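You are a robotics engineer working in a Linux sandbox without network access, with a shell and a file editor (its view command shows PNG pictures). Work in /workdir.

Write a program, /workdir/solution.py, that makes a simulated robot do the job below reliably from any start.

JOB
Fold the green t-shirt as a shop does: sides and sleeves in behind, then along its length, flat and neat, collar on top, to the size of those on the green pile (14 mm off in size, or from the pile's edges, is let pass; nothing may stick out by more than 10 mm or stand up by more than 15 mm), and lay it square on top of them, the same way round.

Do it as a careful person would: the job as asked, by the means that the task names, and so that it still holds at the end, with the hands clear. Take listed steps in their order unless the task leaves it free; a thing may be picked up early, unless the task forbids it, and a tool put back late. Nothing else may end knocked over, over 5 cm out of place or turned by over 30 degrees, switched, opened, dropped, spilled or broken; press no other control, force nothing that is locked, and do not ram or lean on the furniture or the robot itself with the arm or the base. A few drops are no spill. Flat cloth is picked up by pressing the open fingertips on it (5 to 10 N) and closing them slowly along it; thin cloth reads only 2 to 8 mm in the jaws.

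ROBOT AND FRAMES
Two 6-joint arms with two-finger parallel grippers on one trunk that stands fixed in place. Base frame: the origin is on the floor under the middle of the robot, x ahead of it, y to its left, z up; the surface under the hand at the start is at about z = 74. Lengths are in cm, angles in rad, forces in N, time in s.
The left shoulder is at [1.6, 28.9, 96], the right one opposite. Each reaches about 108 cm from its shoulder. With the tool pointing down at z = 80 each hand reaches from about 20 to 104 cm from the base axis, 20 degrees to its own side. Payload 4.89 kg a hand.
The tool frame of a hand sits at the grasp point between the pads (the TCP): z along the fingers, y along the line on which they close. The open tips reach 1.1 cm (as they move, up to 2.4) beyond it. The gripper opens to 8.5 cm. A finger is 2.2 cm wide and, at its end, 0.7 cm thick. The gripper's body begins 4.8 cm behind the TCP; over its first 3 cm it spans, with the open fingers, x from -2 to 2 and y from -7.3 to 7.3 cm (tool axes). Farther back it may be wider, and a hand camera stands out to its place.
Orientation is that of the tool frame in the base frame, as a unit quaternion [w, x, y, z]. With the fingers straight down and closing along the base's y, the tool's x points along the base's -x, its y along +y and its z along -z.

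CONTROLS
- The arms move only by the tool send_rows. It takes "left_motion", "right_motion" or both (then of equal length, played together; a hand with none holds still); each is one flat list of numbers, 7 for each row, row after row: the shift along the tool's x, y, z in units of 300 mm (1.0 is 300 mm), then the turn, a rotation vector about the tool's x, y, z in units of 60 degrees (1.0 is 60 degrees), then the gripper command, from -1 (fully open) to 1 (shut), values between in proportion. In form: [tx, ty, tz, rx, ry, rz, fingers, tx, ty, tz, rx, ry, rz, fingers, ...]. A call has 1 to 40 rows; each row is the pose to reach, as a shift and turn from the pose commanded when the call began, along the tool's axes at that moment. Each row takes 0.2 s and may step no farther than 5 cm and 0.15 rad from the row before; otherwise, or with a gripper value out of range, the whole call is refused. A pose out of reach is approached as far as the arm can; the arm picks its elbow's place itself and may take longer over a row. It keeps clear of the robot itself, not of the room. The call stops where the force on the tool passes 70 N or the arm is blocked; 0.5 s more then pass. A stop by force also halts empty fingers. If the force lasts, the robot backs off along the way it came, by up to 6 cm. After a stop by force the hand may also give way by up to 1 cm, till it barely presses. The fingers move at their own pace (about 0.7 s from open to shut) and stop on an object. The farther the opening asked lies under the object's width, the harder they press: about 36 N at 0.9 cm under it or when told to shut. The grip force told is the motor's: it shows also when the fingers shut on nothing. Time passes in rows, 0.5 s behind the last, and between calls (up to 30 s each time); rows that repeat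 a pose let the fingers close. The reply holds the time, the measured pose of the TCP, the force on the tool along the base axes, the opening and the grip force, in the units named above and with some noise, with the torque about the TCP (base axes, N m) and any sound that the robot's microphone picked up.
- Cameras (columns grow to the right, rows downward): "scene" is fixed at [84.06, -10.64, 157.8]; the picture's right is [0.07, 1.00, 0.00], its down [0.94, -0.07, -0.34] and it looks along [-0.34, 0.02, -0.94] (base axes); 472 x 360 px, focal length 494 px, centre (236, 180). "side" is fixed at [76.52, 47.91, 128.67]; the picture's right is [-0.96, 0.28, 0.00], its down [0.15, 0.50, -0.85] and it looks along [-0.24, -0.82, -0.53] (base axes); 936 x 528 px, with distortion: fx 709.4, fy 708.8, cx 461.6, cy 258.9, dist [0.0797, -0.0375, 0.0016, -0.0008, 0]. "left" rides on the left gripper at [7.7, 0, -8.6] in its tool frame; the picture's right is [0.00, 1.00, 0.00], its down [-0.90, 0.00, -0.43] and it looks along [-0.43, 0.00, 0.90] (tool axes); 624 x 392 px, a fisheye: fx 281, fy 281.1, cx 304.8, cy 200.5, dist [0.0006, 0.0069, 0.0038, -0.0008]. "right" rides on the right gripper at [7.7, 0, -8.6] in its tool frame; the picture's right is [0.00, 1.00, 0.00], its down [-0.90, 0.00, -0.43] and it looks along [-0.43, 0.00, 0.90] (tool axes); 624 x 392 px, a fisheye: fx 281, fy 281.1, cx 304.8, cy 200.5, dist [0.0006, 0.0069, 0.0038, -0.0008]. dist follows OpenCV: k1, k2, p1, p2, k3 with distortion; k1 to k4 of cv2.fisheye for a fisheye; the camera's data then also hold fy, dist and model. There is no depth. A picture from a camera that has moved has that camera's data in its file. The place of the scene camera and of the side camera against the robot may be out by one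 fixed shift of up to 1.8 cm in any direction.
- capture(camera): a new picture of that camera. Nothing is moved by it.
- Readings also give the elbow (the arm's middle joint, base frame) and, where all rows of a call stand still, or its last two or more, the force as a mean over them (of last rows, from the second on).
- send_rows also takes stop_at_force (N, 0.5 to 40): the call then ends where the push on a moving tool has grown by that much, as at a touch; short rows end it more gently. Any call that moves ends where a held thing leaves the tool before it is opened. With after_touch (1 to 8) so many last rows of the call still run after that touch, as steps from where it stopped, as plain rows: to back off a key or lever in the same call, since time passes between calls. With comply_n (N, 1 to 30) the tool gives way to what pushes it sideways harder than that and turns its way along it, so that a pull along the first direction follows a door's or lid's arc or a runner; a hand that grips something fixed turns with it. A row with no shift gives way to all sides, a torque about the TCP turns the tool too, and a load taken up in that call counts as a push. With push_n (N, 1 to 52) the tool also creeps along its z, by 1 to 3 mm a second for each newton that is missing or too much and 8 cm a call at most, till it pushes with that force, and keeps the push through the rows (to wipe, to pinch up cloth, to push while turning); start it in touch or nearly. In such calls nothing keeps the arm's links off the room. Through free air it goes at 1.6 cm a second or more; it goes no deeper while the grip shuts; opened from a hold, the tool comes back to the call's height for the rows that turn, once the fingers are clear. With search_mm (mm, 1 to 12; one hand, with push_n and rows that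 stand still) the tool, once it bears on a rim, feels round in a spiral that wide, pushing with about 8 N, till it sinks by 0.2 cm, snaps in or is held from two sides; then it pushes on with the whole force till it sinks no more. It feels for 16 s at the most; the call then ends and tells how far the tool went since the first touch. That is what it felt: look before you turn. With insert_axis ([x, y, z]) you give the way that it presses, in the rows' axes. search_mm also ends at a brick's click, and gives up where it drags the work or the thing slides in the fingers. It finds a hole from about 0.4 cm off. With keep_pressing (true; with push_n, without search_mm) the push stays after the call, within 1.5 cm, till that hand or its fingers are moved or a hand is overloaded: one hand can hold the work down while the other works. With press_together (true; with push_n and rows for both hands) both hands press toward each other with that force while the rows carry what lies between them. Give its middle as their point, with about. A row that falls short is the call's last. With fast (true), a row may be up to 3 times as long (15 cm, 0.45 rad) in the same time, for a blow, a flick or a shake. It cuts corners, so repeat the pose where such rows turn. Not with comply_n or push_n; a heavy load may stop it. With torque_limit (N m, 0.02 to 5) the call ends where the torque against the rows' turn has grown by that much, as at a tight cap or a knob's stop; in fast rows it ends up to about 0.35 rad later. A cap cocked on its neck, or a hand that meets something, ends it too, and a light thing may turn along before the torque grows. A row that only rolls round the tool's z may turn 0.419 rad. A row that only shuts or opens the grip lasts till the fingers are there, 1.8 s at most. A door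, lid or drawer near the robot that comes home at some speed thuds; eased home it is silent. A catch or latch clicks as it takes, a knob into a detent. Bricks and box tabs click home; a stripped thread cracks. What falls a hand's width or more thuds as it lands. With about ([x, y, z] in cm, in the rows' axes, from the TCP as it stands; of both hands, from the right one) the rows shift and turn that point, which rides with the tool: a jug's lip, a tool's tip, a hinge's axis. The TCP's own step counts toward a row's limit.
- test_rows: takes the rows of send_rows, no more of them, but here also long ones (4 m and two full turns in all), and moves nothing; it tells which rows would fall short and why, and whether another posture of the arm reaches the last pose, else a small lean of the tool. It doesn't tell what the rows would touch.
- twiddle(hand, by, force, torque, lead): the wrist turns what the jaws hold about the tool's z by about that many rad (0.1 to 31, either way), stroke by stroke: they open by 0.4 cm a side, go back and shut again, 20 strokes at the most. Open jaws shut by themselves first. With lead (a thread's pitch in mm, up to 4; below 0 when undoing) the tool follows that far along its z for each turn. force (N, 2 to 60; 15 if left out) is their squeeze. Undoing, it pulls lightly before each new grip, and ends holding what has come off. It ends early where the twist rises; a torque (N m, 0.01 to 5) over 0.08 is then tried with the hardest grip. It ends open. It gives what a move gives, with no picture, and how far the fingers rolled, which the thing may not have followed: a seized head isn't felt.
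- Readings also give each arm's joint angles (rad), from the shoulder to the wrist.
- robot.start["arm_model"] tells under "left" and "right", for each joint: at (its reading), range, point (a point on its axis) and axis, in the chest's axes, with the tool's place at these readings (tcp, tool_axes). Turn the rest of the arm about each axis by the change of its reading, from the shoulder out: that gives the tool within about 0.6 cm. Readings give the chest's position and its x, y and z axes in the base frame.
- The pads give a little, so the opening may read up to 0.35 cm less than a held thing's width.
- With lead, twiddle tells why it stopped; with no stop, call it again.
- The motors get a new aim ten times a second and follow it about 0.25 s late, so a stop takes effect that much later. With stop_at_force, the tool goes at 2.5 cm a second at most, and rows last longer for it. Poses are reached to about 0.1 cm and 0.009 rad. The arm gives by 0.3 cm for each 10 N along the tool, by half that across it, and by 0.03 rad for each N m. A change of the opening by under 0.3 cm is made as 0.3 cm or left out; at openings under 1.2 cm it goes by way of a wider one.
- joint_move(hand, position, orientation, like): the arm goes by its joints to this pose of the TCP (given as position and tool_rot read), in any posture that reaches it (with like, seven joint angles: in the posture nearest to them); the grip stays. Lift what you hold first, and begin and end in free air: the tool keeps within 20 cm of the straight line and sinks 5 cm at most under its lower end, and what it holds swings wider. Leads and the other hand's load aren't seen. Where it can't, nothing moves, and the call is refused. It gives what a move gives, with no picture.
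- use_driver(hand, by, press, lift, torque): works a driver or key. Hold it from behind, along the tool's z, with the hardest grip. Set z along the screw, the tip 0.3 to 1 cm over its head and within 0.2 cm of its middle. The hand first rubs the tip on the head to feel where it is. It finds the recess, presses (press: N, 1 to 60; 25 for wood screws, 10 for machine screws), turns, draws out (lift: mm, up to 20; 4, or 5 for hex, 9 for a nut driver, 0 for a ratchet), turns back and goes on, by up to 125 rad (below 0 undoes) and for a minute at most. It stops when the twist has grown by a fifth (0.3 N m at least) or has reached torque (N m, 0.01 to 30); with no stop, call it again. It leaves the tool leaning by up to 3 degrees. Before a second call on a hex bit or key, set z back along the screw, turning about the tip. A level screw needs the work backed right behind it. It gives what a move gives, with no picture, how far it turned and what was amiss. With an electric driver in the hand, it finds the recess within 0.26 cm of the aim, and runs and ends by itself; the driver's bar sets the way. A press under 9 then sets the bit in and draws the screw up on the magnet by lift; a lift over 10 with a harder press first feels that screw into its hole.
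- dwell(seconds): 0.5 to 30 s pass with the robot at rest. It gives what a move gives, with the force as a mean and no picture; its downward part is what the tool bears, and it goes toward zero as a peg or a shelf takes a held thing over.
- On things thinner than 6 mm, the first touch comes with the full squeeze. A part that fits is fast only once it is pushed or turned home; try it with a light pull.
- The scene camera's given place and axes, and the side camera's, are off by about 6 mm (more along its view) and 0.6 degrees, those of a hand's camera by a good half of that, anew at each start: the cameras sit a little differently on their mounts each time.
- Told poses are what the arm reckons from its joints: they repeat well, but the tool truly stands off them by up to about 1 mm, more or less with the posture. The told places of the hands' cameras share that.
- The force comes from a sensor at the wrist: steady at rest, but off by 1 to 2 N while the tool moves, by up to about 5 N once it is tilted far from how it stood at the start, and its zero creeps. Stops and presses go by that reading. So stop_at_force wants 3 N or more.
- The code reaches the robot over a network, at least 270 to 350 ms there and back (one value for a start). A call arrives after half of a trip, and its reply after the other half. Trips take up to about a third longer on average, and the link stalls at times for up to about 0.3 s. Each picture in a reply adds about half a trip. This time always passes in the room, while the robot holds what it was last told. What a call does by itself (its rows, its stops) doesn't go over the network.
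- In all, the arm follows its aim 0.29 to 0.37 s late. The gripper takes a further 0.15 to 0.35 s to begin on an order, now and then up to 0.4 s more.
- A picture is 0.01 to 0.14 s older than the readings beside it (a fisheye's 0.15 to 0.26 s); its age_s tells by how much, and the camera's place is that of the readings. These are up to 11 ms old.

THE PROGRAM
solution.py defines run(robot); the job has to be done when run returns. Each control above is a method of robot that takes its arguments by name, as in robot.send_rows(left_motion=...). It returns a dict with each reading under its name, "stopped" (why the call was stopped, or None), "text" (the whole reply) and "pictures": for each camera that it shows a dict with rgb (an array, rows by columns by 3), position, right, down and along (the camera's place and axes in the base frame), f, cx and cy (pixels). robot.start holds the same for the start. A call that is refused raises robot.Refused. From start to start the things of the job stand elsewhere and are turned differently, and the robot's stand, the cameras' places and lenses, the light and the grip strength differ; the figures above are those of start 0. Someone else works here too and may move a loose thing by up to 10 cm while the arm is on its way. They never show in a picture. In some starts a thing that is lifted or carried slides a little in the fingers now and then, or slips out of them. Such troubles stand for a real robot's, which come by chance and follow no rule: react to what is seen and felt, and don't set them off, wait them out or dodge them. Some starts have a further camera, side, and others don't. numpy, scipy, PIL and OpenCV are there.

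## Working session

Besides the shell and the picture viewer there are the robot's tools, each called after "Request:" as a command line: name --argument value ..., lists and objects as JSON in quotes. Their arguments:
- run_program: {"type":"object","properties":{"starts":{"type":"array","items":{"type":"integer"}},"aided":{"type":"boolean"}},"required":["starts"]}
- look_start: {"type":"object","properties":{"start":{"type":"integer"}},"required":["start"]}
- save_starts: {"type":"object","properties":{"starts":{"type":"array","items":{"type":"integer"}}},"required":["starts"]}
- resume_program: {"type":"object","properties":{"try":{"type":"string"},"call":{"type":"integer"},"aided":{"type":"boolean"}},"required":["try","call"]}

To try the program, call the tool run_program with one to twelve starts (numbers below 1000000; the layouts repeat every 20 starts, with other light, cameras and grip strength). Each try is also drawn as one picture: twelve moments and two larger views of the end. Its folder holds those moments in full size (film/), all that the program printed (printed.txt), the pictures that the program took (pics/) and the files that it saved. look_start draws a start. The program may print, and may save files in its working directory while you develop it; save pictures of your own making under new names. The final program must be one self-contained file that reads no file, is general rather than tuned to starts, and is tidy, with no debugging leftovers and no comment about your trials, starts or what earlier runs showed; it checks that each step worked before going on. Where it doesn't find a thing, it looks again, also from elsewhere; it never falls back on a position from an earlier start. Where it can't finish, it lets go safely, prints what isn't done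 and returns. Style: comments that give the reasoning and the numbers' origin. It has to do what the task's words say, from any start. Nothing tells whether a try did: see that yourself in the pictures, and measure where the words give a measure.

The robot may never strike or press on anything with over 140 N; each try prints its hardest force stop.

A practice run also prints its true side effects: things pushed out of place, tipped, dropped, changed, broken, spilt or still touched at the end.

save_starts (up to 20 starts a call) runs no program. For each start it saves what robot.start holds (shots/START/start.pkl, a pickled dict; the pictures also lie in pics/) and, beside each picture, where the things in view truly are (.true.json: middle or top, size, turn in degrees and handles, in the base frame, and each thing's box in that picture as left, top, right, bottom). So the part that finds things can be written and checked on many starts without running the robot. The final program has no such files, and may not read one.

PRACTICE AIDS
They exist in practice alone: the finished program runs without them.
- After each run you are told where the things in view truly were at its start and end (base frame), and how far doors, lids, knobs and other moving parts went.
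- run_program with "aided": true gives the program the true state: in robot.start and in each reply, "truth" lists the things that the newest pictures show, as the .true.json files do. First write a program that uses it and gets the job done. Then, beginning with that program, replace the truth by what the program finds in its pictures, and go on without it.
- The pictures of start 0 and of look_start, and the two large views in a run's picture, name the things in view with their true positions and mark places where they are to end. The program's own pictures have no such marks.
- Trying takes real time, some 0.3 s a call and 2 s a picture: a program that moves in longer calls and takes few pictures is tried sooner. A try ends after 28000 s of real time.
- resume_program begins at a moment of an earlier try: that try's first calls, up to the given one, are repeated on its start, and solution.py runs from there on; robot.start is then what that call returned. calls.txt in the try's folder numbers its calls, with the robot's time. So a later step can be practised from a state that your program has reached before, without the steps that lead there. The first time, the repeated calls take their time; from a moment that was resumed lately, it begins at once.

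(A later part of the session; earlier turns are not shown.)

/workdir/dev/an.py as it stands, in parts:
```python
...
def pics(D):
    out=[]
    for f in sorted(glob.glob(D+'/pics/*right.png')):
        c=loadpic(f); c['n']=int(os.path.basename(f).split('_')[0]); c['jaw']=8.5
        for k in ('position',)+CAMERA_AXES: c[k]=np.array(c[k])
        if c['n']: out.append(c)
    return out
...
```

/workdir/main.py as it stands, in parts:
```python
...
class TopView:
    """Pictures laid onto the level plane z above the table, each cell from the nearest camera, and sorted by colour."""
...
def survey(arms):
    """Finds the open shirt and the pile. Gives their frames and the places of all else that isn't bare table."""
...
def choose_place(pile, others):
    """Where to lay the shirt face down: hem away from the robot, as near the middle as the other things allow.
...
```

```bash
cd /workdir && sed -n 330,690p main.py
```

```text
    return {**pic, "position": pic["position"] + error[:3] @ axes, **dict(zip(CAMERA_AXES, turned))}


def project(pic, points):
    """Where points appear in a hand's fisheye picture, and whether they are in view and clear of the fingers."""
    x, y, z = ((points - pic["position"]) @ pic[key] for key in CAMERA_AXES)
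    r = np.hypot(x, y) + 1e-9
    angle = np.arctan2(r, z)
    bent = angle * np.polyval(list(pic["dist"])[::-1] + [1], angle ** 2)
    u, v = pic["cx"] + pic["f"] * bent * x / r, pic["cy"] + pic["fy"] * bent * y / r
    rows, cols = pic["rgb"].shape[:2]
    seen = (angle < 1.02) & (u > 1) & (u < cols - 2) & (v > 1) & (v < rows - 2)    # the lens's circle ends at 1.05 rad
    # Follow each ray to the fingers' front, middle and back; they widen from the tips toward the palm.
    tool_x, tool_z = -0.90 * y - 0.43 * z, -0.43 * y + 0.90 * z
    for face in (1.6, 0.0, -1.6):
        k = (face - CAMERA[0]) / np.minimum(tool_x, -1e-6)
        back = (OPEN_TIP if pic["jaw"] > 8 else TIP) + 0.5 - (CAMERA[2] + k * tool_z)
        out = np.abs(k * x) - pic["jaw"] / 2
        seen &= ~((back > 0) & ((out > -0.6) | (back > 4.5)) & (out < 1.8 + 0.7 * back))
    return u.astype(np.float32), v.astype(np.float32), seen


class TopView:
    """Pictures laid onto the level plane z above the table, each cell from the nearest camera, and sorted by colour."""

    def __init__(self, pics, middle, half, z, cell=0.1):
        self.middle, self.half, self.z, self.cell = middle, half, z, cell
        self.xy = np.stack(np.meshgrid(*(middle[i] + np.arange(-half[i], half[i], cell) for i in (0, 1)), indexing="ij"), -1)
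        points = np.dstack([self.xy, np.full(self.xy.shape[:2], TABLE + z)])
        self.rgb, self.slant = np.zeros(points.shape, np.float32), np.full(points.shape[:2], np.inf)
        for pic in pics:
            u, v, seen = project(pic, points)
            slant = np.linalg.norm(self.xy - pic["position"][:2], axis=-1) / (pic["position"][2] - TABLE - z)
            use = seen & (slant < self.slant)
            smooth = cv2.GaussianBlur(pic["rgb"].astype(np.float32), (0, 0), 0.7)
            self.rgb[use], self.slant[use] = cv2.remap(smooth, u, v, cv2.INTER_LINEAR)[use], slant[use]
        self.seen = np.isfinite(self.slant)
        # Colours are taken against the wood's, as the brightest part of the view, so light and colour cast drop out.
        # Then log(G/R) is 0.4 for the cloth; log(G/B) is about 0 for it, less for the robot and more for yellow things.
        logs = np.log(self.rgb + 4)
        wood = np.median(logs[self.seen & (logs[..., 0] >= np.percentile(logs[..., 0][self.seen], 65))], axis=0)
        red, green, blue = np.moveaxis(logs - wood, -1, 0)
        cloth = self.seen & (green - red > 0.18) & (green - blue > -0.25) & (green > -2.1)
        filled = ndimage.binary_fill_holes(ndimage.binary_opening(cloth, iterations=self.cells(0.2)))
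        self.green = ndimage.binary_dilation(filled)    # blur with the brighter wood takes about a cell off the rim
        self.print = filled & ~cloth & (red > -0.4)
        self.table = self.seen & ~self.green & (np.abs(green - red) < 0.1) & (np.abs(red - blue) < 0.2) & (green > -1.0)

    def cells(self, length):
        return max(1, round(length / self.cell))

    def area(self, mask):
        return mask.sum() * self.cell ** 2

    def within(self, frame, polygon, margin=0.0):
        """The cells in a polygon or up to margin outside it."""
        mask = filled_in(self.seen.shape, (frame.world(polygon) - self.xy[0, 0]) / self.cell)
        return ndimage.distance_transform_edt(mask == 0) * self.cell <= margin

    def patch(self, place, barred=False):
        """The green patch that has most of itself within 10 cm of a place."""
        labels, _ = ndimage.label(self.green & ~np.asarray(barred))
        near = labels[(np.linalg.norm(self.xy - place[:2], axis=-1) < 10) & (labels > 0)]
        if len(near) * self.cell ** 2 < 20:
            raise Trouble("no cloth is seen where it was expected")
        return labels == np.bincount(near).argmax()

    def rim(self, mask):
        """Points along a patch's border where that is against the table, and not against the robot or the unseen."""
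        border = (mask & ndimage.binary_dilation(~self.green)) | (~self.green & ndimage.binary_dilation(mask))
        return self.xy[border & ndimage.binary_dilation(self.table, iterations=self.cells(0.8))
                       & ndimage.binary_erosion(self.seen, iterations=self.cells(0.4))]

    def match(self, mask, polygon):
        """The frame in which a polygon covers most of a mask and has least of it in a band of 2 cm around it."""
        grid, reach = 0.5, int((np.linalg.norm(polygon - polygon.mean(0), axis=1).max() + 3) / 0.5)
        scale = self.cell / grid
        small = cv2.resize(mask.astype(np.float32), None, fx=scale, fy=scale, interpolation=cv2.INTER_AREA)
        small, best = np.pad(small, reach), (-np.inf, None)
        for yaw in np.radians(np.arange(0, 360, 6)):
            corners = Frame(0, 0, yaw).world(polygon - polygon.mean(0)) / grid + reach
            shape = filled_in((2 * reach + 1,) * 2, corners).astype(np.float32)
            score = cv2.matchTemplate(small, 2 * shape - cv2.dilate(shape, np.ones((9, 9))), cv2.TM_CCORR)
            if score.max() > best[0]:
                place = self.xy[0, 0] + grid * np.array(np.unravel_index(score.argmax(), score.shape))
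                best = score.max(), Frame(*place, yaw).moved(*-polygon.mean(0))
        return best[1]


def gauge(polygon, cell=0.05):
    """A function that tells how far points lie outside a polygon; inside it is below zero."""
    low, high = polygon.min(0) - 6, polygon.max(0) + 6
    inside = filled_in(((high - low) / cell).astype(int), (polygon - low) / cell)
    outward, inward = (cv2.distanceTransform(side, cv2.DIST_L2, cv2.DIST_MASK_PRECISE) for side in (1 - inside, inside))
    field = cv2.GaussianBlur((outward - inward).astype(float), (0, 0), 1.5) * cell
    return lambda st: ndimage.map_coordinates(field, ((st - low) / cell).T, order=1, mode="nearest")


def fit(rim, polygon, guess):
    """The frame that lays a polygon best on border points, and how far each point then lies from it."""
    gaps, rim = gauge(polygon), rim[::max(1, len(rim) // 800)]
    if len(rim) < 50:
        raise Trouble("too little of the cloth's edge is in view")
    best = least_squares(lambda p: gaps(Frame(*p).local(rim)), [*guess.origin[:2], guess.yaw],
                         loss="cauchy", f_scale=0.4, x_scale=[1, 1, 0.05], max_nfev=60)
    return Frame(*best.x), np.abs(best.fun)


def calibrate(arms, shirt, pics):
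    """Finds how the right hand's camera sits on its mount, which may put things out by 1 cm. Tells whether it could.

    Seen with the hand turned either way, the open shirt's outline seems to lie in different places unless that is right.
    """
    middle, gaps, rays = np.minimum(shirt(18, 0), (61, 4, TABLE)), gauge(SHIRT), []    # farther off is out of reach
    pics = pics + [look_from(arms, middle + 32 * UP - 9 * unit(yaw), tool(yaw)) for yaw in (-1.5, 1.5)]
    for pic in pics:
        view = TopView([pic], shirt(18, 0), (26, 28), 0.2, 0.125)
        rim = view.rim(view.green & view.within(shirt, SHIRT, 2))[::3]
        ray = np.c_[rim, np.full(len(rim), TABLE + 0.2)] - pic["position"]
        rays.append(ray[np.hypot(ray[:, 0], ray[:, 1]) < -0.9 * ray[:, 2]] @ np.array([pic[key] for key in CAMERA_AXES]).T)

    def misfit(p):
        parts = [p[:3], 50 * p[3:6]]    # the error is expected to be some 0.3 cm and 0.006 rad
        for pic, ray in zip(pics, rays):
            pic = corrected(pic, p[:6])
            ray = ray @ np.array([pic[key] for key in CAMERA_AXES])
            parts.append(gaps(Frame(*p[6:]).local(pic["position"] + ray * (TABLE + 0.2 - pic["position"][2]) / ray[:, 2:])))
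        return np.concatenate(parts)

    best = least_squares(misfit, [0] * 6 + [*shirt.origin[:2], shirt.yaw], loss="soft_l1", f_scale=0.3,
                         x_scale=[1, 1, 1, 0.02, 0.02, 0.02, 1, 1, 0.05], max_nfev=60)
    agreed = len(best.fun) > 600 and np.percentile(np.abs(best.fun), 85) < 0.4
    if agreed:
        arms.camera_error["right"] = best.x[:6]
    return agreed


class Cloth:
    """A green patch of a top view, measured in a frame."""

    def __init__(self, view, mask, frame):
        self.view, self.mask, self.frame = view, mask, frame
        self.st = frame.local(view.xy[mask])

    def reaches(self, axis, sign, low, high):
        """How far it reaches along s (axis 0) or t (axis 1), for each half centimetre from low to high of the other."""
        stripe = np.floor((self.st[:, 1 - axis] - low) / 0.5)
        ends = [(sign * self.st[stripe == i, axis]).max() for i in range(round((high - low) / 0.5)) if (stripe == i).any()]
        if not ends:
            raise Trouble("part of the shirt is not where it should be")
        return np.array(ends) + self.view.cell / 2

    def edge(self, axis, sign, low, high):
        return sign * np.median(self.reaches(axis, sign, low, high))

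    def collar_tips(self):
        return np.array([self.reaches(0, 1, low, low + 4.5).max() for low in (-7, 2.5)])

    def has_moved(self, pics, other_cloth=False):
        """Whether new pictures show table for cloth or, with no other cloth about, cloth for table.

        Only bands over 1.6 cm wide count: narrower ones come from the cloth's height, seen from another side.
        """
        old = self.view
        new = TopView(pics, old.middle, old.half, old.z, old.cell)
        changed = self.mask & ~old.print & new.table
        if not other_cloth:
            own, other = (ndimage.distance_transform_edt(~mask) * old.cell for mask in (self.mask, old.green & ~self.mask))
            changed |= old.table & new.green & (own < 3) & (other > 4)
        return old.area(ndimage.binary_opening(changed & (new.slant < 1.1), iterations=old.cells(0.8))) > 12


class Packet(Cloth):
    """A folded shirt: its frame stands in its middle, square to its two sides and its fold."""

    def __init__(self, view, mask, frame):
        for _ in range(3):
            Cloth.__init__(self, view, mask, frame)
            left, right, fold = self.reaches(1, 1, -6, 5), self.reaches(1, -1, -6, 5), self.reaches(0, -1, -6, 6)
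            slopes = [np.polyfit(0.5 * np.arange(len(ends)), ends, 1)[0] for ends in (left, -right, fold)]
            collar = np.mean(self.collar_tips())
            self.width, self.length = np.median(left) + np.median(right), collar + np.median(fold)
            middle = (collar - np.median(fold)) / 2, (np.median(left) - np.median(right)) / 2
            frame = frame.moved(*middle, np.arctan(np.mean(slopes)))
        Cloth.__init__(self, view, mask, frame)


def collar_ahead(frame, marks):
    """A folded shirt is nearly square. Its print lies on the half toward the fold, which tells the collar end."""
    if not len(marks):
        raise Trouble("the print is not in view")
    return min((frame.moved(0, 0, k * np.pi / 2) for k in range(4)), key=lambda turned: turned.local(marks)[:, 0].mean())


def see_folded(arms, place, z):
    """A folded shirt from straight above, z being the height at which it is widest: the view, its patch, its rough frame."""
    for _ in range(3):
        view = TopView([look_down(arms, place, z)], place, (24, 24), z)
        mask = view.patch(place)
        eye, place = place, view.xy[mask].mean(0)
        if np.linalg.norm(place - eye[:2]) < 2:
            break
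    yaw = np.radians(cv2.minAreaRect(view.xy[mask].astype(np.float32))[2])
    return view, mask, collar_ahead(Frame(*place, yaw), view.xy[view.print & mask])


def see_packet(arms, guess, z):
    return Packet(*see_folded(arms, guess.origin, z))


def see_pile(arms, guess):
    view, mask, rough = see_folded(arms, guess.origin, PILE_TOP - 0.75)
    frame, gaps = fit(view.rim(mask), FOLDED, rough)
    if np.percentile(gaps, 90) > 1:
        raise Trouble("the pile's outline is not clear")
    return Cloth(view, mask, frame)


def find(see, arms, guess, *arguments):
    """Looks for a thing where it should be, then from two other places. Those lie to the left, away from the wall."""
    for shift in ((0, 0), (-8, 4), (6, 7)):
        try:
            return see(arms, Frame(*guess.origin[:2] + shift, guess.yaw), *arguments)
        except Trouble as trouble:
            reason = trouble
    raise GiveUp(f"after three looks, {reason}")


def survey(arms):
    """Finds the open shirt and the pile. Gives their frames and the places of all else that isn't bare table."""
    pics, found = [], None
    for places in ([(45, -12), (75, -12)], [(45, 10), (75, 10), (60, -25)], [(45, -5), (75, -5), (60, -25)]):
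        pics = [look_wide(arms, place) for place in places] + ([] if found else pics)
        view = TopView(pics, (60, -5), (42, 58), 0.3, 0.25)
        raised = TopView(pics, (60, -5), (42, 58), PILE_TOP - 1, 0.25)
        with suppress(Trouble):
            shirt = fit(view.rim(view.green), SHIRT, view.match(view.green, SHIRT))[0]
            pile = raised.match(raised.green & ~raised.within(shirt, SHIRT, 3), FOLDED)
            if view.green[view.within(shirt, SHIRT)].mean() > 0.85 and raised.green[raised.within(pile, FOLDED)].mean() > 0.85:
                others = ndimage.binary_opening(view.seen & ~view.table & ~view.green, iterations=view.cells(1))
                found = shirt, collar_ahead(pile, raised.xy[raised.print & raised.within(pile, FOLDED)]), view.xy[others]
                if calibrate(arms, shirt, pics):
                    break
    if not found:
        raise GiveUp("the open shirt and the pile were not both found")
    return found


def outline(sides_in):
    """The shirt's outline with none, the left or both of its sides folded in."""
    s, t = dense(SHIRT, 0.5).T
    half = np.interp(s, [2, 26], [HALF_HEM, HALF_YOKE])
    return np.c_[s, np.clip(t, -half if sides_in > 1 else None, half if sides_in else np.inf)]


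class Shirt(Cloth):
    """The shirt before its last fold, in a frame that stands at the middle of its hem."""

    def __init__(self, view, mask, guess):
        fits, rim = [], view.rim(mask)
        for sides_in in range(3):
            polygon = outline(sides_in)
            rough = view.match(mask, polygon)
            if sides_in == 2 and abs(wrap(rough.yaw - guess.yaw)) > np.pi / 2:    # a strip's two ends are much alike
                rough = rough.moved(SHIRT_LENGTH, 0, np.pi)
            frame = fit(rim, polygon, rough)[0]
            inside = view.within(frame, polygon) & view.seen
            fits.append(((inside & mask).sum() / (inside | mask).sum(), sides_in, frame))
        self.likeness, self.sides_in, frame = max(fits, key=lambda entry: entry[0])
        Cloth.__init__(self, view, mask, frame)
        self.face_up = view.area(view.print & mask) > 6    # the print has some 15 cm2
        self.hem, self.collar = self.edge(0, -1, -6, 6), np.mean(self.collar_tips())


def see_shirt(arms, guess, pile):
    middle = guess(18, 0)
    for _ in range(3):
        view = TopView([look_wide(arms, middle)], middle, (32, 34), 0.35, 0.125)
        # The pile is green too. From over the shirt its top seems to lie farther off than its foot, never nearer.
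        shirt = Shirt(view, view.patch(middle, barred=view.within(pile, FOLDED, 1.0)), guess)
        eye, middle = middle, shirt.frame(18, 0)
        if np.linalg.norm(middle - eye) < 3.5:
            break
    return shirt


# ---------------------------------------------------------------- handling cloth

def pinch(arms, cloth, grips, width, force=7, top=0.5):
    """Takes the cloth's edge. grips gives for each hand the place to hold, the way out over the edge and the tool's axes.

    The inner finger stands still on the place. The outer one starts beyond the edge and slides in along the table,
    so every layer is pushed up between the pads. top is the height from which the hand feels its way down.
    """
    def above(z):
        return {h: (place + out * width / 2 + z * UP, rot, width) for h, (place, out, rot) in grips.items()}

    arms.travel(above(top + 9))
    arms.move({**above(top + 9), "rows": 2})
    if cloth.has_moved([arms.picture(h) for h in grips]):
        raise Trouble("the shirt has been moved")
    arms.move(above(top + 0.2), step=3)
    arms.move({**above(top + 0.2), "rows": 7}, push_n=force)
    shut = {h: (arms.pose[h][0] - out * (width / 2 - 0.15), arms.pose[h][1], 0.0) for h, (_, out, _) in grips.items()}
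    arms.move({**shut, "rows": 8}, {**shut, "rows": 2}, push_n=force)
    check_held(arms, grips)


def check_held(arms, hands):
    if min(arms.opening(h) for h in hands) < HELD:
        raise Trouble("the cloth is not in the jaws")


def let_go(arms, ways_out):
    """Opens a little and draws each hand off its way, so that the pinched edge unrolls after it; then straightens up."""
    def off(out, up, keep_lean):
        poses = {}
        for h, way in ways_out.items():
            tip, rot, _ = held[h]
            lean = Rotation.align_vectors([-UP], [rot[:, 2]])[0].as_rotvec()
            poses[h] = (tip + out * way + up * UP, Rotation.from_rotvec((1 - keep_lean) * lean).as_matrix() @ rot, AJAR)
        return poses

    held = dict(arms.pose)
    opened = {**off(0, 0.4, 1), "rows": 2}    # twice over, as the fingers begin up to 0.4 s late
    arms.move(opened, opened, off(2.6, 3, 0.85), off(2.6, 10, 0.3), step=2.5)


def swing(arms, travels, inward, lean, end_height, fullness, tilts):
    """Carries held edges over a fold: each by its travel, along half an ellipse that is fullness as high as a circle.

    The wrists lean ahead toward the end, so the edge is laid down rather than curled back; tilts leans them aside too.
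    """
    held, ways = dict(arms.pose), []
    for f in np.arange(1, 9) / 8:
        late, way = max(0.0, (f - 0.3) / 0.7), {}
        for h, travel in travels.items():
            tip, rot, _ = held[h]
            height = end_height * f + (fullness * travel / 2 + 0.5) * np.sin(f * np.pi)
            tip = np.r_[tip[:2], TABLE + height] + inward * travel * (1 - np.cos(f * np.pi)) / 2
            way[h] = (tip, tip_over(tilts.get(h, UP), 8 * late) @ tip_over(inward, lean * late) @ rot, 0.0)
        ways.append(way)
    arms.move(*ways, step=2)
    let_go(arms, {h: inward for h in travels})


def spots_along(t):
    """Places to pat one side. The fingertips stand 4.6 cm before and behind each, so they reach from fold to shoulder."""
    return [(-2.7, t), (-0.3, t), (2.0, t)]


def spots_all_over(t):
    """The side at t, the collar, the other side, the fold."""
    inner = 2 * np.sign(t)
    return spots_along(t) + [(1.2, inner), (1.2, -inner)] + spots_along(-t)[::-1] + [(-2.9, -inner), (-2.9, inner)]


def pat(arms, frame, spots, z=0.0, lean=0.0):
    """Creases the folds of a packet that lies at the height z with the open fingertips, which takes 1 cm off its loops.

    The stack gives to about 0.6 cm; aiming 0.4 cm lower makes some 10 N. Between pats the fingers clear the loops.
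```

```bash
cd /workdir && sed -n 690,1025p main.py
```

```text
    The stack gives to about 0.6 cm; aiming 0.4 cm lower makes some 10 N. Between pats the fingers clear the loops.
    """
    def at(s, t, height, rows=1):
        return {"right": fingertips(frame(s, t, z + height), frame.yaw + np.pi / 2, frame.across, lean), "rows": rows}

    arms.travel({"right": at(*spots[0], 7)["right"]})
    for s, t in spots:
        arms.move(at(s, t, 4.4), at(s, t, 4.4), at(s, t, 0.2, 2), at(s, t, 0.2, 2))
        arms.move(at(s, t, 4.4))
    arms.move(at(0, 0, 9))


# ---------------------------------------------------------------- the steps

SLOPE = np.radians(29.5)        # of the shoulder line
HOLD_S, HOLD_T = 27.75, 15.0    # 2 cm in from the shoulder line, midway along the sleeve
WALL_LEAN = 25                  # degrees to the left, which keeps the right arm within the pile's own right edge


def choose_place(pile, others):
    """Where to lay the shirt face down: hem away from the robot, as near the middle as the other things allow.

    With the hem at x = 72.5 and within 8 cm of the middle, the wrists stay off the trunk at the collar and still reach the hem.
    """
    things = cKDTree(np.vstack([others, pile.world(dense(FOLDED * 1.08, 0.5))]))
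    places = [Frame(72.5, y, np.pi) for y in np.arange(-6, 8.1, 0.5)]

    def worth(place):
        return min(things.query(place.world(dense(SHIRT, 0.5)))[0].min(), 4) - 0.15 * abs(place.origin[1])

    return max(places, key=worth)


def turn_over(arms, shirt, place):
    """Lifts the shirt by its shoulders, lets the hem touch down and lays it toward the robot, face down."""
    def holding(frame, s, z, rolled, leaned, spread):
        """The tools turn with the cloth: leaned over the shoulder line, and rolled about the line between the hands."""
        poses = {}
        for h in HANDS:
            out = frame.yaw + SIDE[h] * SLOPE
            rot = tip_over(-frame.along, rolled) @ tool(out - SIDE[h] * np.pi / 2, unit(out), leaned)
            poses[h] = (frame(s, SIDE[h] * (HOLD_T + spread), z), rot, 0.0)
        return poses

    start, end = shirt.frame, place.moved(0, 0, np.pi)
    flat = holding(start, HOLD_S, 0, 0, 0, 0)
    pinch(arms, shirt, {h: (tip, unit(start.yaw + SIDE[h] * SLOPE), rot) for h, (tip, rot, _) in flat.items()}, 3.2)
    # The shirt hangs flat with the tools rolled 135 and leaned 95 degrees, and drawn 0.7 cm apart. It is then 0.9 cm
    # longer than HOLD_S, so at HOLD_S + 2 the hem swings clear of the table; the last rows let it come to rest.
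    hang = holding(end, 3.5, HOLD_S + 2, 135, 95, 0.7)
    arms.move(holding(start, HOLD_S - 1, 3, 30, 25, 0), holding(start, HOLD_S - 3, 9, 60, 50, 0.3),
              holding(start, HOLD_S - 6, 22, 95, 75, 0.5), holding(end, 0, HOLD_S + 2.5, 135, 95, 0.7), hang,
              {**hang, "rows": 3}, step=2.5)
    # The hem touches down first. From then on the hands keep about the cloth's length from it, so it is laid taut.
    arms.move(holding(end, -0.5, HOLD_S - 1, 135, 95, 0.7), holding(end, -11, HOLD_S - 7.5, 135, 95, 0.7),
              holding(end, 7.5 - HOLD_S, 12, 145, 108, 0.7), holding(end, 1.8 - HOLD_S, 5, 165, 132, 0.5),
              holding(end, -0.2 - HOLD_S, 1.5, 172, 141, 0.4), step=2)
    let_go(arms, {h: unit(place.yaw - SIDE[h] * SLOPE) for h in HANDS})
    return place


def smooth(arms, shirt):
    """Pulls out a ridge that the swag between the hands has left: one hand holds the hem, the other strokes the yoke."""
    def at(shift, z):
        return {h: fingertips(shirt.frame(s, 0, z), shirt.frame.yaw + np.pi) for h, s in (("left", 4), ("right", 27.5 + shift))}

    by = SHIRT_LENGTH - (shirt.collar - shirt.hem) + 0.6    # what the ridge has taken up, and what the cloth gives
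    arms.travel(at(0, 6))
    arms.move(at(0, 0.6))
    arms.move({**at(0, 0.6), "rows": 6}, push_n=4)
    z = np.mean([arms.pose[h][0][2] for h in HANDS]) - TABLE + TIP - OPEN_TIP
    arms.move(at(by, z), {**at(by, z), "rows": 2}, step=0.8, push_n=4)
    arms.move(at(by, 8))


def fold_side(arms, shirt, side):
    """Folds in one side of the face-down shirt: one hand takes the corner of the hem, the other the sleeve's tip."""
    frame, out = shirt.frame, side * shirt.frame.across
    near = "left" if out[1] > 0 else "right"    # the arms cross least where the side's own one takes the sleeve
    far = HANDS[near == "left"]
    # A hold 2 to 2.5 cm in from the edge takes both layers; a deeper one leaves a crimp in the flap.
    hem_t = side * shirt.edge(1, side, shirt.hem + 1, shirt.hem + 4) - 2.1
    tip = shirt.st[np.argmax(shirt.st @ [0.25, side * 0.97])]
    sleeve_t = side * tip[1] - 2.5
    rot = tool(frame.yaw + np.pi)
    grips = {far: (frame(shirt.hem + 2, side * hem_t), out, rot), near: (frame(tip[0] - 0.6, side * sleeve_t), out, rot)}
    pinch(arms, shirt, grips, 3.0)
    # Each held place goes to its mirror image in the fold's line. The sleeve's hand leans away from the hem's hand.
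    swing(arms, {far: 2 * (hem_t - HALF_HEM + 0.15), near: 2 * (sleeve_t - HALF_YOKE)}, -out, 42, 1.3, 0.8, {near: frame.along})
    rest(arms)


def far_hand(frame):
    """The hand that reaches farthest along a frame's line."""
    return "left" if frame.origin[1] > 1 else "right"


def fold_length(arms, strip):
    """Carries the collar over to the hem. One wide pinch below the neck also clamps both sleeves, which cross there."""
    frame, hem, collar = strip.frame, strip.hem, strip.collar
    middle = (strip.edge(1, 1, collar - 12, collar - 3) + strip.edge(1, -1, collar - 12, collar - 3)) / 2
    # The sleeves cross 6 cm below the collar's tips, so the inner finger stands 7.5 cm below them.
    # The wrist leans outward so that the outer finger reaches the table while the inner one stands on six layers.
    hand, rot = far_hand(frame), tool(frame.yaw - np.pi / 2, frame.along, 8)
    rest(arms)
    pinch(arms, strip, {hand: (frame(collar - 7.5, middle), frame.along, rot)}, 7.2, force=8, top=0.3)
    # The fold's loop takes up 2.4 cm of the length. With the collar's tips that far beyond the hem, the packet is as long
    # as the pile; for that the held place has to end 12.85 - 7.5 cm short of the hem.
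    swing(arms, {hand: collar - hem - 12.85}, -frame.along, 45, 3, 0.95, {})
    return frame.moved(hem + LENGTH / 2 - 2.4, middle, np.pi)


def stroke_collar(arms, frame):
    """Tips over a collar that has stayed curled back: one hand holds the fold, the other strokes out over the collar.

    The stroke stays 2.4 cm or more over the table, just above the flat packet: lower, it would squeeze the curl and drag all.
    The jaws open on the way, which spreads the shoulders.
    """
    stroker = far_hand(frame)
    holder = HANDS[stroker == "left"]

    def hold(z):
        return {holder: fingertips(frame(-6, 0, z), frame.yaw, -frame.along, 35)}

    def stroke(s, z, jaw):
        longer = (TIP - OPEN_TIP) * (1 - (jaw / OPEN) ** 2)    # the fingers reach out farther the more they are shut
        return {stroker: (*fingertips(frame(s, 0, z + longer), frame.yaw, frame.along, 22 - s)[:2], jaw)}

    rest(arms)
    arms.travel({**hold(9), **stroke(-1, 11, 3)})
    arms.move(hold(0.5), step=2)
    arms.move({**hold(0.5), "rows": 7}, push_n=10, keep_pressing=True)
    arms.move(stroke(-1, 2.7, 3), step=1.5)
    with suppress(Trouble):    # a free stroke takes under 2 N; more means that a finger has caught in a fold
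        arms.move(stroke(3, 2.7, 4), stroke(7, 2.6, OPEN), stroke(11, 2.4, OPEN), step=0.5, stop_at_force=7)
    tip, rot, jaw = arms.pose[stroker]
    # Taut cloth clings to a fingertip and snaps back when that lifts, so the hand first goes back to slacken it.
    arms.move(*({stroker: (tip - 1.6 * frame.along + up * UP, rot, jaw)} for up in (0, 0, 7)), step=0.8)
    arms.move(hold(9), step=2.5)
    rest(arms)


class Carry:
    """The poses of two hands that hold a packet by the middles of its sides, as t, height and lean to the left.

    The grippers have room beside each other only if the left one is low and leans far out. Where that puts the pile out
    of its reach, its wrist is also rolled back toward the robot, and it lets go short of its place.
    """

    def __init__(self, arms, packet, pile):
        self.hold = max(packet.width / 2 - 2.9, 4.7)    # any nearer, the two grippers' knuckles would touch
        self.goal = pile.moved(0, 0, np.radians(-1))    # the packet turns 1 degree to the left as it is laid
        for roll, short in ((0, 0), (25, 0), (45, 3), (45, 6), (45, 10)):
            self.roll, self.short = np.radians(roll), short
            if arms.reaches("left", self.lowered()["left"]):
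                break

    def pose(self, hand, frame, t, z, lean, jaw=0.0):
        roll = self.roll if hand == "left" else 0.0
        corner = 1.1 * np.sin(roll)    # a rolled finger holds with its lower corner
        rot = tool(frame.yaw, frame.across, lean) @ Rotation.from_rotvec([0, -roll, 0]).as_matrix()
        return frame(0.35 + corner, t, z + corner), rot, jaw    # the shoulder half is the heavier one

    def both(self, frame, right, left):
        return {"right": self.pose("right", frame, *right), "left": self.pose("left", frame, *left)}

    def flat(self, frame, z):
        return self.both(frame, (-self.hold, z, -12), (self.hold, z, 12))

    def half_raised(self, frame):
        return self.both(frame, (-4.6, 5, -10), (4.4, 2.5, 25))

    def raised(self, frame):
        """The packet sags between the hands, which keeps it shut, and its lowest point just clears the pile's top."""
        return self.both(frame, (-3, 13.5, 5), (4.4, 8.3, 48))

    def lowered(self):
        """The left edge has come down on the pile, 1.5 cm short: the rest of the laying draws it home."""
        return self.both(self.goal.moved(0, 1.5 + self.short), (-2.8, 11.2, 14), (4.4, PILE_TOP + 1.85, 52))


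def carry_to_pile(arms, packet, pile):
    """Brings the packet to the pile's left side in the air: dragged over the edge, it would shift the pile's top shirt."""
    rest(arms)
    carry, start = Carry(arms, packet, pile.frame), packet.frame
    outward = {h: SIDE[h] * start.across for h in HANDS}
    pinch(arms, packet, {h: (tip, outward[h], rot) for h, (tip, rot, _) in carry.flat(start, 0).items()}, 4.2, force=6, top=0.7)
    try:
        arms.move(carry.half_raised(start), carry.raised(start), step=1.5)
        check_held(arms, HANDS)
        beside = carry.raised(carry.goal.moved(0, 12 + carry.short))
        arms.move(beside, {**beside, "rows": 2}, step=2.5)
        check_held(arms, HANDS)
        if pile.has_moved([arms.picture("right")], other_cloth=True):
            raise Trouble("the pile has been moved")
    except Trouble:
        arms.move(carry.raised(start), carry.half_raised(start), carry.flat(start, 1.2), step=1.5)
        let_go(arms, outward)
        raise
    return carry


def lay_down(arms, carry):
    """The left hand sets its edge down and leaves. The right one lays the rest and draws off as its edge unrolls."""
    def left(t, z, lean, rows=1):
        return {"left": carry.pose("left", carry.goal, t + carry.short, PILE_TOP + z, lean, AJAR), "rows": rows}

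    def right(t, z, jaw=0.0, rows=1, lean=WALL_LEAN + 3):
        return {"right": carry.pose("right", carry.goal, t, PILE_TOP + z, lean, jaw), "rows": rows}

    arms.move(carry.both(carry.goal.moved(0, 4 + carry.short), (-3, 13, 10), (4.4, 7.8, 50)), carry.lowered(), step=1.5)
    arms.move(left(6.2, 2.25, 52, 2), left(6.2, 2.25, 52, 2), left(9.5, 4, 48), left(20, 14, 30), step=2.5)
    # The right hand goes 0.75 cm past its place to take up the slack, or less where a longer pull has done that.
    end = -carry.hold - (0.3 if carry.short else 0.75)
    arms.move(right(-3.3, 5.55, lean=WALL_LEAN), right(end + 0.4, 3), right(end, 1.2), step=1)
    arms.move(right(end - 1, 2, 4, 4), right(end - 1, 2, 4, 2), right(end - 1.3, 6, 4), right(end + 2, 14, 4), step=2.5)


# ---------------------------------------------------------------- the job

class Tries(Counter):
    """Counts the goes at each step. A step that breaks off is let go of, so that the next look can decide anew."""

    def go(self, limit, step, arms, *arguments):
        name = step.__name__.replace("_", " ")
        self[step] += 1
        if self[step] > limit:
            raise GiveUp(f"'{name}' did not work in {limit} goes")
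        try:
            return step(arms, *arguments)
        except Trouble as trouble:
            print(f"Broke off '{name}': {trouble}")
            withdraw(arms)
            return None


def fold(arms, frame, pile, others):
    """Looks at the shirt and does the step that its shape calls for, until it is a packet."""
    tries = Tries()
    while True:
        shirt = find(see_shirt, arms, frame, pile)
        frame = shirt.frame
        if shirt.likeness < 0.75:    # a shirt that lies well shares 0.95 of its area with its outline
            raise GiveUp("the shirt lies crumpled")
        if shirt.face_up:
            frame = tries.go(4, turn_over, arms, shirt, choose_place(pile, others)) or frame
        elif not shirt.sides_in and shirt.collar - shirt.hem < SHIRT_LENGTH - 0.6 and tries[smooth] < 2:
            tries.go(2, smooth, arms, shirt)
        elif shirt.sides_in < 2:
            tries.go(6, fold_side, arms, shirt, -1 if shirt.sides_in else 1)
        elif place := tries.go(3, fold_length, arms, shirt):
            with suppress(Trouble):
                packet = see_packet(arms, place, LOOSE)
                if max(packet.width, packet.length) < (LENGTH + SHIRT_LENGTH) / 2:
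                    return packet


def flatten(arms, packet):
    """Sees that the collar lies flat, and creases the folds.

    A curled collar makes the packet 1 cm short or its tips uneven. A slight skew does that too and can't be stroked
    away, so more is let pass after each stroke.
    """
    tries = Tries()
    for uneven in (0.7, 1.0, 1.3):
        if packet.length > LENGTH - 1 and np.ptp(packet.collar_tips()) < uneven:
            break
        tries.go(3, stroke_collar, arms, packet.frame)
        packet = find(see_packet, arms, packet.frame, LOOSE)
    tries.go(1, pat, arms, packet.frame, spots_all_over(6.4))
    return find(see_packet, arms, packet.frame, CREASED)


def put_on_pile(arms, packet, pile_frame):
    """Measures the packet and the pile anew for each go at carrying. Gives the pile's frame."""
    tries, carry = Tries(), None
    while not carry:
        packet = flatten(arms, packet)
        pile = find(see_pile, arms, pile_frame)
        pile_frame = pile.frame
        carry = tries.go(3, carry_to_pile, arms, packet, pile)
        if not carry:
            packet = find(see_packet, arms, packet.frame, LOOSE)
    tries.go(1, lay_down, arms, carry)
    return pile_frame


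def see_laid(arms, pile):
    """The packet on the pile, and how far it reaches beyond the pile's rectangle: at collar and fold, left and right."""
    packet = find(see_packet, arms, pile, PILE_TOP + CREASED)
    low, high = np.percentile(pile.local(packet.view.xy[packet.mask]), [0.1, 99.9], axis=0)
    return packet, np.c_[high, -low] - np.array([[LENGTH], [WIDTH]]) / 2


def square_up(arms, pile):
    """Pats the laid packet flat and into the middle of the pile.

    A pat just inside a side's loop rolls that outward and draws the packet after it, by 0.2 to 0.3 cm. So the side
    that lies farther in comes first, and it is patted again while the other one hangs over.
    """
    tries = Tries()
    while True:
        packet, beyond = see_laid(arms, pile)
        left, right = beyond[1]
        side = 1 if left < right else -1
        if beyond.max() > WIDTH / 4:
            raise GiveUp("it has come down beside the pile's middle")
        if tries[pat] == 6 or tries[pat] and (max(left, right) < 0.4 or abs(left - right) < 0.6):
            return packet, beyond
        spots = spots_along(5 * side)[::1 if max(left, right) > 0.7 else 2] if tries[pat] else spots_all_over(6 * side)
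        tries.go(6, pat, arms, pile, spots, PILE_TOP, WALL_LEAN)


def report(packet, beyond, pile):
    """Tells how the laid packet measures against the pile."""
    faults = [text for text, found in (
        (f"it sticks out by {beyond.max():.1f} cm", beyond.max() > MAY_STICK_OUT),
        (f"it lies {-beyond.min():.1f} cm inside an edge", -beyond.min() > MAY_BE_OFF),
        ("its size is off", max(abs(packet.length - LENGTH), abs(packet.width - WIDTH)) > MAY_BE_OFF),
        ("it is not the same way round", abs(wrap(packet.frame.yaw - pile.yaw)) > np.pi / 4)) if found]
    print(f"The shirt measures {packet.length:.1f} x {packet.width:.1f} cm; its edges lie {beyond.min():+.1f} to "
          f"{beyond.max():+.1f} cm beyond the pile's.")
    if faults:
        raise GiveUp(", and ".join(faults))


def run(robot):
    arms = Arms(robot)
    try:
        shirt, pile, others = survey(arms)
        pile = put_on_pile(arms, fold(arms, shirt, pile, others), pile)
        report(*square_up(arms, pile), pile)
    except (GiveUp, Trouble, robot.Refused) as reason:
        print("The shirt does not lie folded and square on the pile:", reason)
    finally:
        withdraw(arms)
```

```bash
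cd /workdir && cat dev/an.py; cat dev/seq.py; cat dev/mkr2.py; cat dev/tail_l.py; ls runs | tail -60
```

```text
# an.py run [px] [cols]: replays the calibration, measures every straight-down view; draws first packet | patted | laid | final
import sys,glob,json,re,os,pickle; sys.path.insert(0,'/workdir'); sys.path.insert(0,'/workdir/dev')
import main as M
from main import *
from lib import loadpic
def truth(st):
    A=sum((json.load(open(f))['things'] for f in glob.glob(f'/workdir/shots/{st%20}/pics/*.true.json')),[])
    T=max((t for t in A if t['name'].startswith('folded')),key=lambda t:t['centre'][2]); return Frame(*T['centre'][:2],np.radians(T['yaw']+90))
def pics(D):
    out=[]
    for f in sorted(glob.glob(D+'/pics/*right.png')):
        c=loadpic(f); c['n']=int(os.path.basename(f).split('_')[0]); c['jaw']=8.5
        for k in ('position',)+CAMERA_AXES: c[k]=np.array(c[k])
        if c['n']: out.append(c)
    return out
def cal(D):
    st=int(D.split('start')[1]); f=f'/workdir/dev/cal/{st}.pkl'
    if os.path.exists(f): return pickle.load(open(f,'rb'))
    P=iter(pics(D)); A=type('A',(),{})(); A.camera_error={'right':np.zeros(6)}
    old=M.look_from; M.look_from=lambda *a:next(P)
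    sh,pile,_=M.survey(A); M.look_from=old
    os.makedirs('/workdir/dev/cal',exist_ok=True); pickle.dump(A.camera_error['right'],open(f,'wb')); return A.camera_error['right']
def draw(c,tf,z,px,txt,H=11.5):
    g=np.linspace(H,-H,px); S,Tt=np.meshgrid(g,g,indexing='ij'); u,v,_=project(c,np.dstack([tf.world(np.dstack([S,Tt])),np.full(S.shape,TABLE+z)]))
    im=cv2.remap(c['rgb'],u,v,cv2.INTER_CUBIC).astype(float); im=np.clip(im*200/np.percentile(im[...,1],90),0,255); im=(255*(im/255)**0.7).astype(np.uint8)
    P=lambda p:np.round((H-np.array(p)[:,::-1])*px/2/H).astype(np.int32)
    for k,col in ((0,(255,255,0)),(1,(255,0,0))): cv2.polylines(im,[P([(a*(8.9+k),b*(8.15+k)) for a,b in((1,1),(1,-1),(-1,-1),(-1,1))])],True,col)
    cv2.putText(im,txt,(3,12),0,0.42,(0,0,255),1); return im
def one(a):
    D,px=a; st=int(D.split('start')[1]); tf=truth(st); e=cal(D); L=[]; ims={}
    for c in pics(D):
        if c['along'][2]>-0.99: continue
        c=corrected(c,e); h=c['position'][2]-TABLE-33; o=c['position'][:2]
        z=min((LOOSE,CREASED,PILE_TOP-0.75,PILE_TOP+CREASED),key=lambda z:abs(z-h)) if 0 else None
        raw=loadpic(glob.glob(D+'/pics/%03d_right.png'%c['n'])[0])['position'][2]-TABLE-33
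        z=min((LOOSE,CREASED,PILE_TOP-0.75,PILE_TOP+CREASED),key=lambda z:abs(z-raw))
        try:
            V=TopView([c],o,(24,24),z); m=V.patch(o); r=collar_ahead(Frame(*V.xy[m].mean(0),np.radians(cv2.minAreaRect(V.xy[m].astype(np.float32))[2])),V.xy[V.print&m])
        except Trouble: continue
        if abs(z-3.2)<.1:
            f=fit(V.rim(m),FOLDED,r)[0]; L.append('pile err %+.1f %+.1f %+.1f'%(*tf.local(f.origin),np.degrees(wrap(f.yaw-tf.yaw)))); continue
        p=Packet(V,m,r)
        if z<3:
            q=p.st; L.append('%d:%.1fx%.1f(%.1f)d%.1f'%(c['n'],p.length,p.width,np.ptp(np.percentile(q[:,1],[.1,99.9])),np.ptp(p.collar_tips())))
            ims.setdefault('a' if z==LOOSE else 'b',draw(c,p.frame,z,px,'%d #%d'%(st,c['n'])))
        else:
            lo,hi=np.percentile(tf.local(V.xy[m]),[.1,99.9],axis=0); t='C%+.1f F%+.1f L%+.1f R%+.1f %+.0f'%(hi[0]-8.9,-lo[0]-8.9,hi[1]-8.15,-lo[1]-8.15,np.degrees(wrap(p.frame.yaw-tf.yaw)))
            L.append(t); ims['d' if 'c' in ims else 'c']=draw(c,tf,z,px,'%d '%st+t)
    return '%d '%st+' | '.join(L),ims
if __name__=='__main__':
    import multiprocessing as mp
    px=int(sys.argv[2]) if len(sys.argv)>2 else 300; n=int(sys.argv[3]) if len(sys.argv)>3 else 5; keys=sys.argv[4] if len(sys.argv)>4 else 'd'; ims=[]
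    Ds=sorted(sum((glob.glob('/workdir/runs/'+r+'*') for r in sys.argv[1].split(',')),[]))
    for t,I in mp.Pool().imap(one,[(D,px) for D in Ds]):
        print(t); ims+=[I.get(k,np.zeros((px,px,3),np.uint8)) for k in keys]
    n=min(n,len(ims))
    while len(ims)%n: ims.append(ims[0]*0)
    cv2.imwrite('/workdir/dev/s.png',np.vstack([np.hstack(ims[i:i+n]) for i in range(0,len(ims),n)])[:,:,::-1])
# seq.py px cols rundir:from-to ... : top views of a run's pictures (both hands), robot's x up
import sys; sys.path.insert(0,'/workdir/dev')
from an import *
px=int(sys.argv[1]); n=int(sys.argv[2]); ims=[]
for a in sys.argv[3:]:
    R,rg=a.split(':'); D=sorted(glob.glob('/workdir/runs/'+R))[0]; lo,hi=map(int,rg.split('-')); st=D.split('start')[1]
    for f in sorted(glob.glob(D+'/pics/*right.png')):
        k=int(os.path.basename(f)[:3])
        if not lo<=k<=hi: continue
        c=loadpic(f); c['jaw']=8.5
        for q in ('position',)+CAMERA_AXES: c[q]=np.array(c[q])
        h=c['position'][2]-TABLE
        if h<30: continue
        down=c['along'][2]<-.99
        im=draw(c,Frame(*(c['position'][:2]+([0,0] if down else [11.25,0])),0),h-33 if down else .3,px,f'{st} #{k}',H=12 if down else 23); ims.append(im)
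while len(ims)%n: ims.append(ims[0]*0)
cv2.imwrite('/workdir/dev/s.png',np.vstack([np.hstack(ims[i:i+n]) for i in range(0,len(ims),n)])[:,:,::-1])
# mkr2.py rundir call tail...: solution.py = main + CAM, PACK (last packet seen up to that call), PILE (seen or true), SHIRT0 + tails
import sys; sys.path.insert(0,'/workdir/dev')
from an import *
D='/workdir/runs/'+sys.argv[1]; call=int(sys.argv[2]); st=int(D.split('start')[1]); e=cal(D)
caps=[int(l.split()[0]) for l in open(D+'/calls.txt') if 'capture' in l]
ns=sorted(int(os.path.basename(f)[:3]) for f in glob.glob(D+'/pics/*.png') if not os.path.basename(f).startswith('000'))
at=dict(zip(ns,caps)); pile=truth(st); pk=(0,0,0,0,0); sh=(0,0,0)
for c in pics(D):
    if at[c['n']]>call or c['along'][2]>-0.99: continue
    raw=c['position'][2]-TABLE-33; c=corrected(c,e); o=c['position'][:2]
    z=min((LOOSE,CREASED,PILE_TOP-0.75,PILE_TOP+CREASED),key=lambda z:abs(z-raw))
    V=TopView([c],o,(24,24),z); m=V.patch(o); r=collar_ahead(Frame(*V.xy[m].mean(0),np.radians(cv2.minAreaRect(V.xy[m].astype(np.float32))[2])),V.xy[V.print&m])
    if abs(z-3.2)<.1: pile=fit(V.rim(m),FOLDED,r)[0]
    else: p=Packet(V,m,r); pk=(*p.frame.origin[:2],p.frame.yaw,p.width,p.length)
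f=lambda v:', '.join('%.4f'%x for x in v)
s=open('/workdir/main.py').read()+f'''
CAM = np.array([{f(e)}])
class Known:
    def __init__(s, x, y, yaw, width=0, length=0): s.frame, s.width, s.length = Frame(x, y, yaw), width, length
    def has_moved(s, *a, **k): return False
PACK = Known({f(pk)}); PILE = Known({f((*pile.origin[:2],pile.yaw))})
'''
for t in sys.argv[3:]: s+=open(f'/workdir/dev/tail_{t}.py').read()
open('/workdir/solution.py','w').write(s); print(f(pk), 'captures at calls', caps)

_ch = check_held
def check_held(arms, hands):
    print("jaws", [arms.opening(h) for h in hands], [round(arms.measured(h)[0][2] - TABLE, 2) for h in hands]); _ch(arms, hands)
def run(robot):
    arms = Arms(robot); arms.camera_error["right"] = CAM
    tip, rot = arms.measured("right"); eye = tip - TIP * rot[:, 2] + rot @ CAMERA
    strip = see_shirt(arms, Frame(eye[0] + 11.25 + 18, eye[1], np.pi), PILE.frame)
    p = see_packet(arms, fold_length(arms, strip), LOOSE); print("%.1f x %.1f" % (p.length, p.width), p.collar_tips())
073_start48
074_start79
075_start42
076_start48
077_start44
078_start42
079_start42
080_start42
081_start42
082_start79
083_start42
084_start48
085_start79
086_start42
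087_start48
088_start100
088_start101
088_start102
088_start103
088_start105
088_start107
088_start109
088_start112
088_start114
088_start116
089_start103
090_start102
091_start100
092_start102
093_start100
094_start102
095_start100
096_start102
097_start100
098_start102
099_start100
100_start116
101_start103
102_start103
103_start103
104_start103
105_start109
106_start120
106_start122
106_start124
106_start126
106_start128
106_start130
106_start131
106_start133
106_start135
106_start137
106_start138
106_start139
107_start131
108_start131
109_start124
110_start131
111_start103
112_start109
```

```bash
cd /workdir && cat > dev/t16.py <<'EOF'
# survey classification on saved runs: others' area, chosen place; draws rgb | classes
import sys; sys.path.insert(0,'/workdir/dev')
from an import *
def one(D):
    st=int(D.split('start')[1]); P=iter(pics(D)); A=type('A',(),{})(); A.camera_error={'right':np.zeros(6)}
    used=[]
    def lf(*a):
        p=next(P); used.append(p); return p
    M.look_from=lf
    sh,pile,oth=M.survey(A)
    pl=M.choose_place(pile,oth)
    V=M.TopView(used[:2],(60,-5),(42,58),0.3,0.25)
    clip=(V.rgb.max(-1)>245)[V.seen].mean()
    im=np.zeros(V.rgb.shape,np.uint8); im[V.seen]=(255,0,0); im[V.table]=(200,200,200); im[V.green]=(0,160,0); im[V.print]=(255,255,0)
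    rgb=V.rgb.astype(np.uint8); out=np.vstack([rgb[::-1,::-1],im[::-1,::-1]]).copy(); cv2.putText(out,str(st),(3,16),0,0.6,(0,0,255),2)
    return '%d clip %.2f others %.0f place y %.1f cam %s'%(st,clip,len(oth)/16,pl.origin[1],np.round(A.camera_error['right'],3)),out
if __name__=='__main__':
    import multiprocessing as mp
    Ds=sorted(sum((glob.glob('/workdir/runs/'+r+'*') for r in sys.argv[1].split(',')),[])); ims={}
    for D,(t,I) in zip(Ds,mp.Pool().imap(one,Ds)):
        print(t); ims[t.split()[0]]=I
    sel=sys.argv[2].split(',')
    cv2.imwrite('/workdir/dev/s.png',np.hstack([ims[s] for s in sel])[:,:,::-1])
EOF
OMP_NUM_THREADS=1 python3 dev/t16.py 088,106 131,103,122
```

```text
100 clip 0.00 others 1330 place y -0.5 cam [ 0.197  0.437  0.662 -0.     0.002  0.002]
101 clip 0.00 others 757 place y 0.0 cam [-0.147  0.093  0.058  0.007  0.004 -0.002]
102 clip 0.00 others 621 place y 0.0 cam [ 0.307 -0.416  0.494  0.007 -0.005 -0.001]
103 clip 0.00 others 842 place y 8.0 cam [-0.283  0.168 -0.818  0.003 -0.003  0.006]
105 clip 0.00 others 625 place y 0.0 cam [-0.058 -0.033  0.965  0.008 -0.008  0.   ]
107 clip 0.00 others 781 place y 0.0 cam [ 0.376 -0.123 -0.527  0.009 -0.007  0.002]
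109 clip 0.00 others 705 place y 0.0 cam [ 0.242 -0.146 -0.136  0.001 -0.002  0.001]
112 clip 0.00 others 799 place y 0.0 cam [ 0.368 -0.139 -0.42  -0.002 -0.009 -0.002]
114 clip 0.00 others 942 place y 0.0 cam [-5.000e-03  2.880e-01 -1.263e+00  2.000e-03 -1.000e-03  4.000e-03]
116 clip 0.12 others 577 place y -0.5 cam [ 0.068 -0.035  0.236 -0.002 -0.006 -0.001]
120 clip 0.00 others 1589 place y -0.5 cam [-0.438 -0.056 -0.566 -0.002  0.003 -0.005]
122 clip 0.00 others 848 place y 0.0 cam [ 0.277  0.014 -0.561 -0.002  0.003 -0.004]
124 clip 0.04 others 719 place y 2.0 cam [-0.218  0.243  0.462 -0.007 -0.002  0.005]
126 clip 0.00 others 721 place y 0.5 cam [ 0.008  0.24   0.291  0.005 -0.001  0.003]
128 clip 0.00 others 783 place y 0.0 cam [-0.245 -0.117 -0.472  0.002 -0.003  0.001]
130 clip 0.00 others 720 place y 0.0 cam [-0.492 -0.104  0.105  0.006 -0.004 -0.006]
131 clip 0.51 others 3749 place y 8.0 cam [-0.218  0.147  0.401  0.001 -0.005 -0.002]
133 clip 0.00 others 766 place y 1.5 cam [-0.487  0.244  0.539  0.009 -0.005 -0.005]
135 clip 0.00 others 766 place y 0.0 cam [ 0.041  0.006 -0.341  0.006  0.002 -0.003]
137 clip 0.00 others 842 place y 1.5 cam [ 0.288  0.23   0.493  0.003 -0.002 -0.003]
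138 clip 0.00 others 655 place y 0.0 cam [-0.257 -0.087  0.524  0.005 -0.01  -0.001]
139 clip 0.00 others 383 place y 1.5 cam [-0.305 -0.129  0.578 -0.003 -0.002 -0.001]
```

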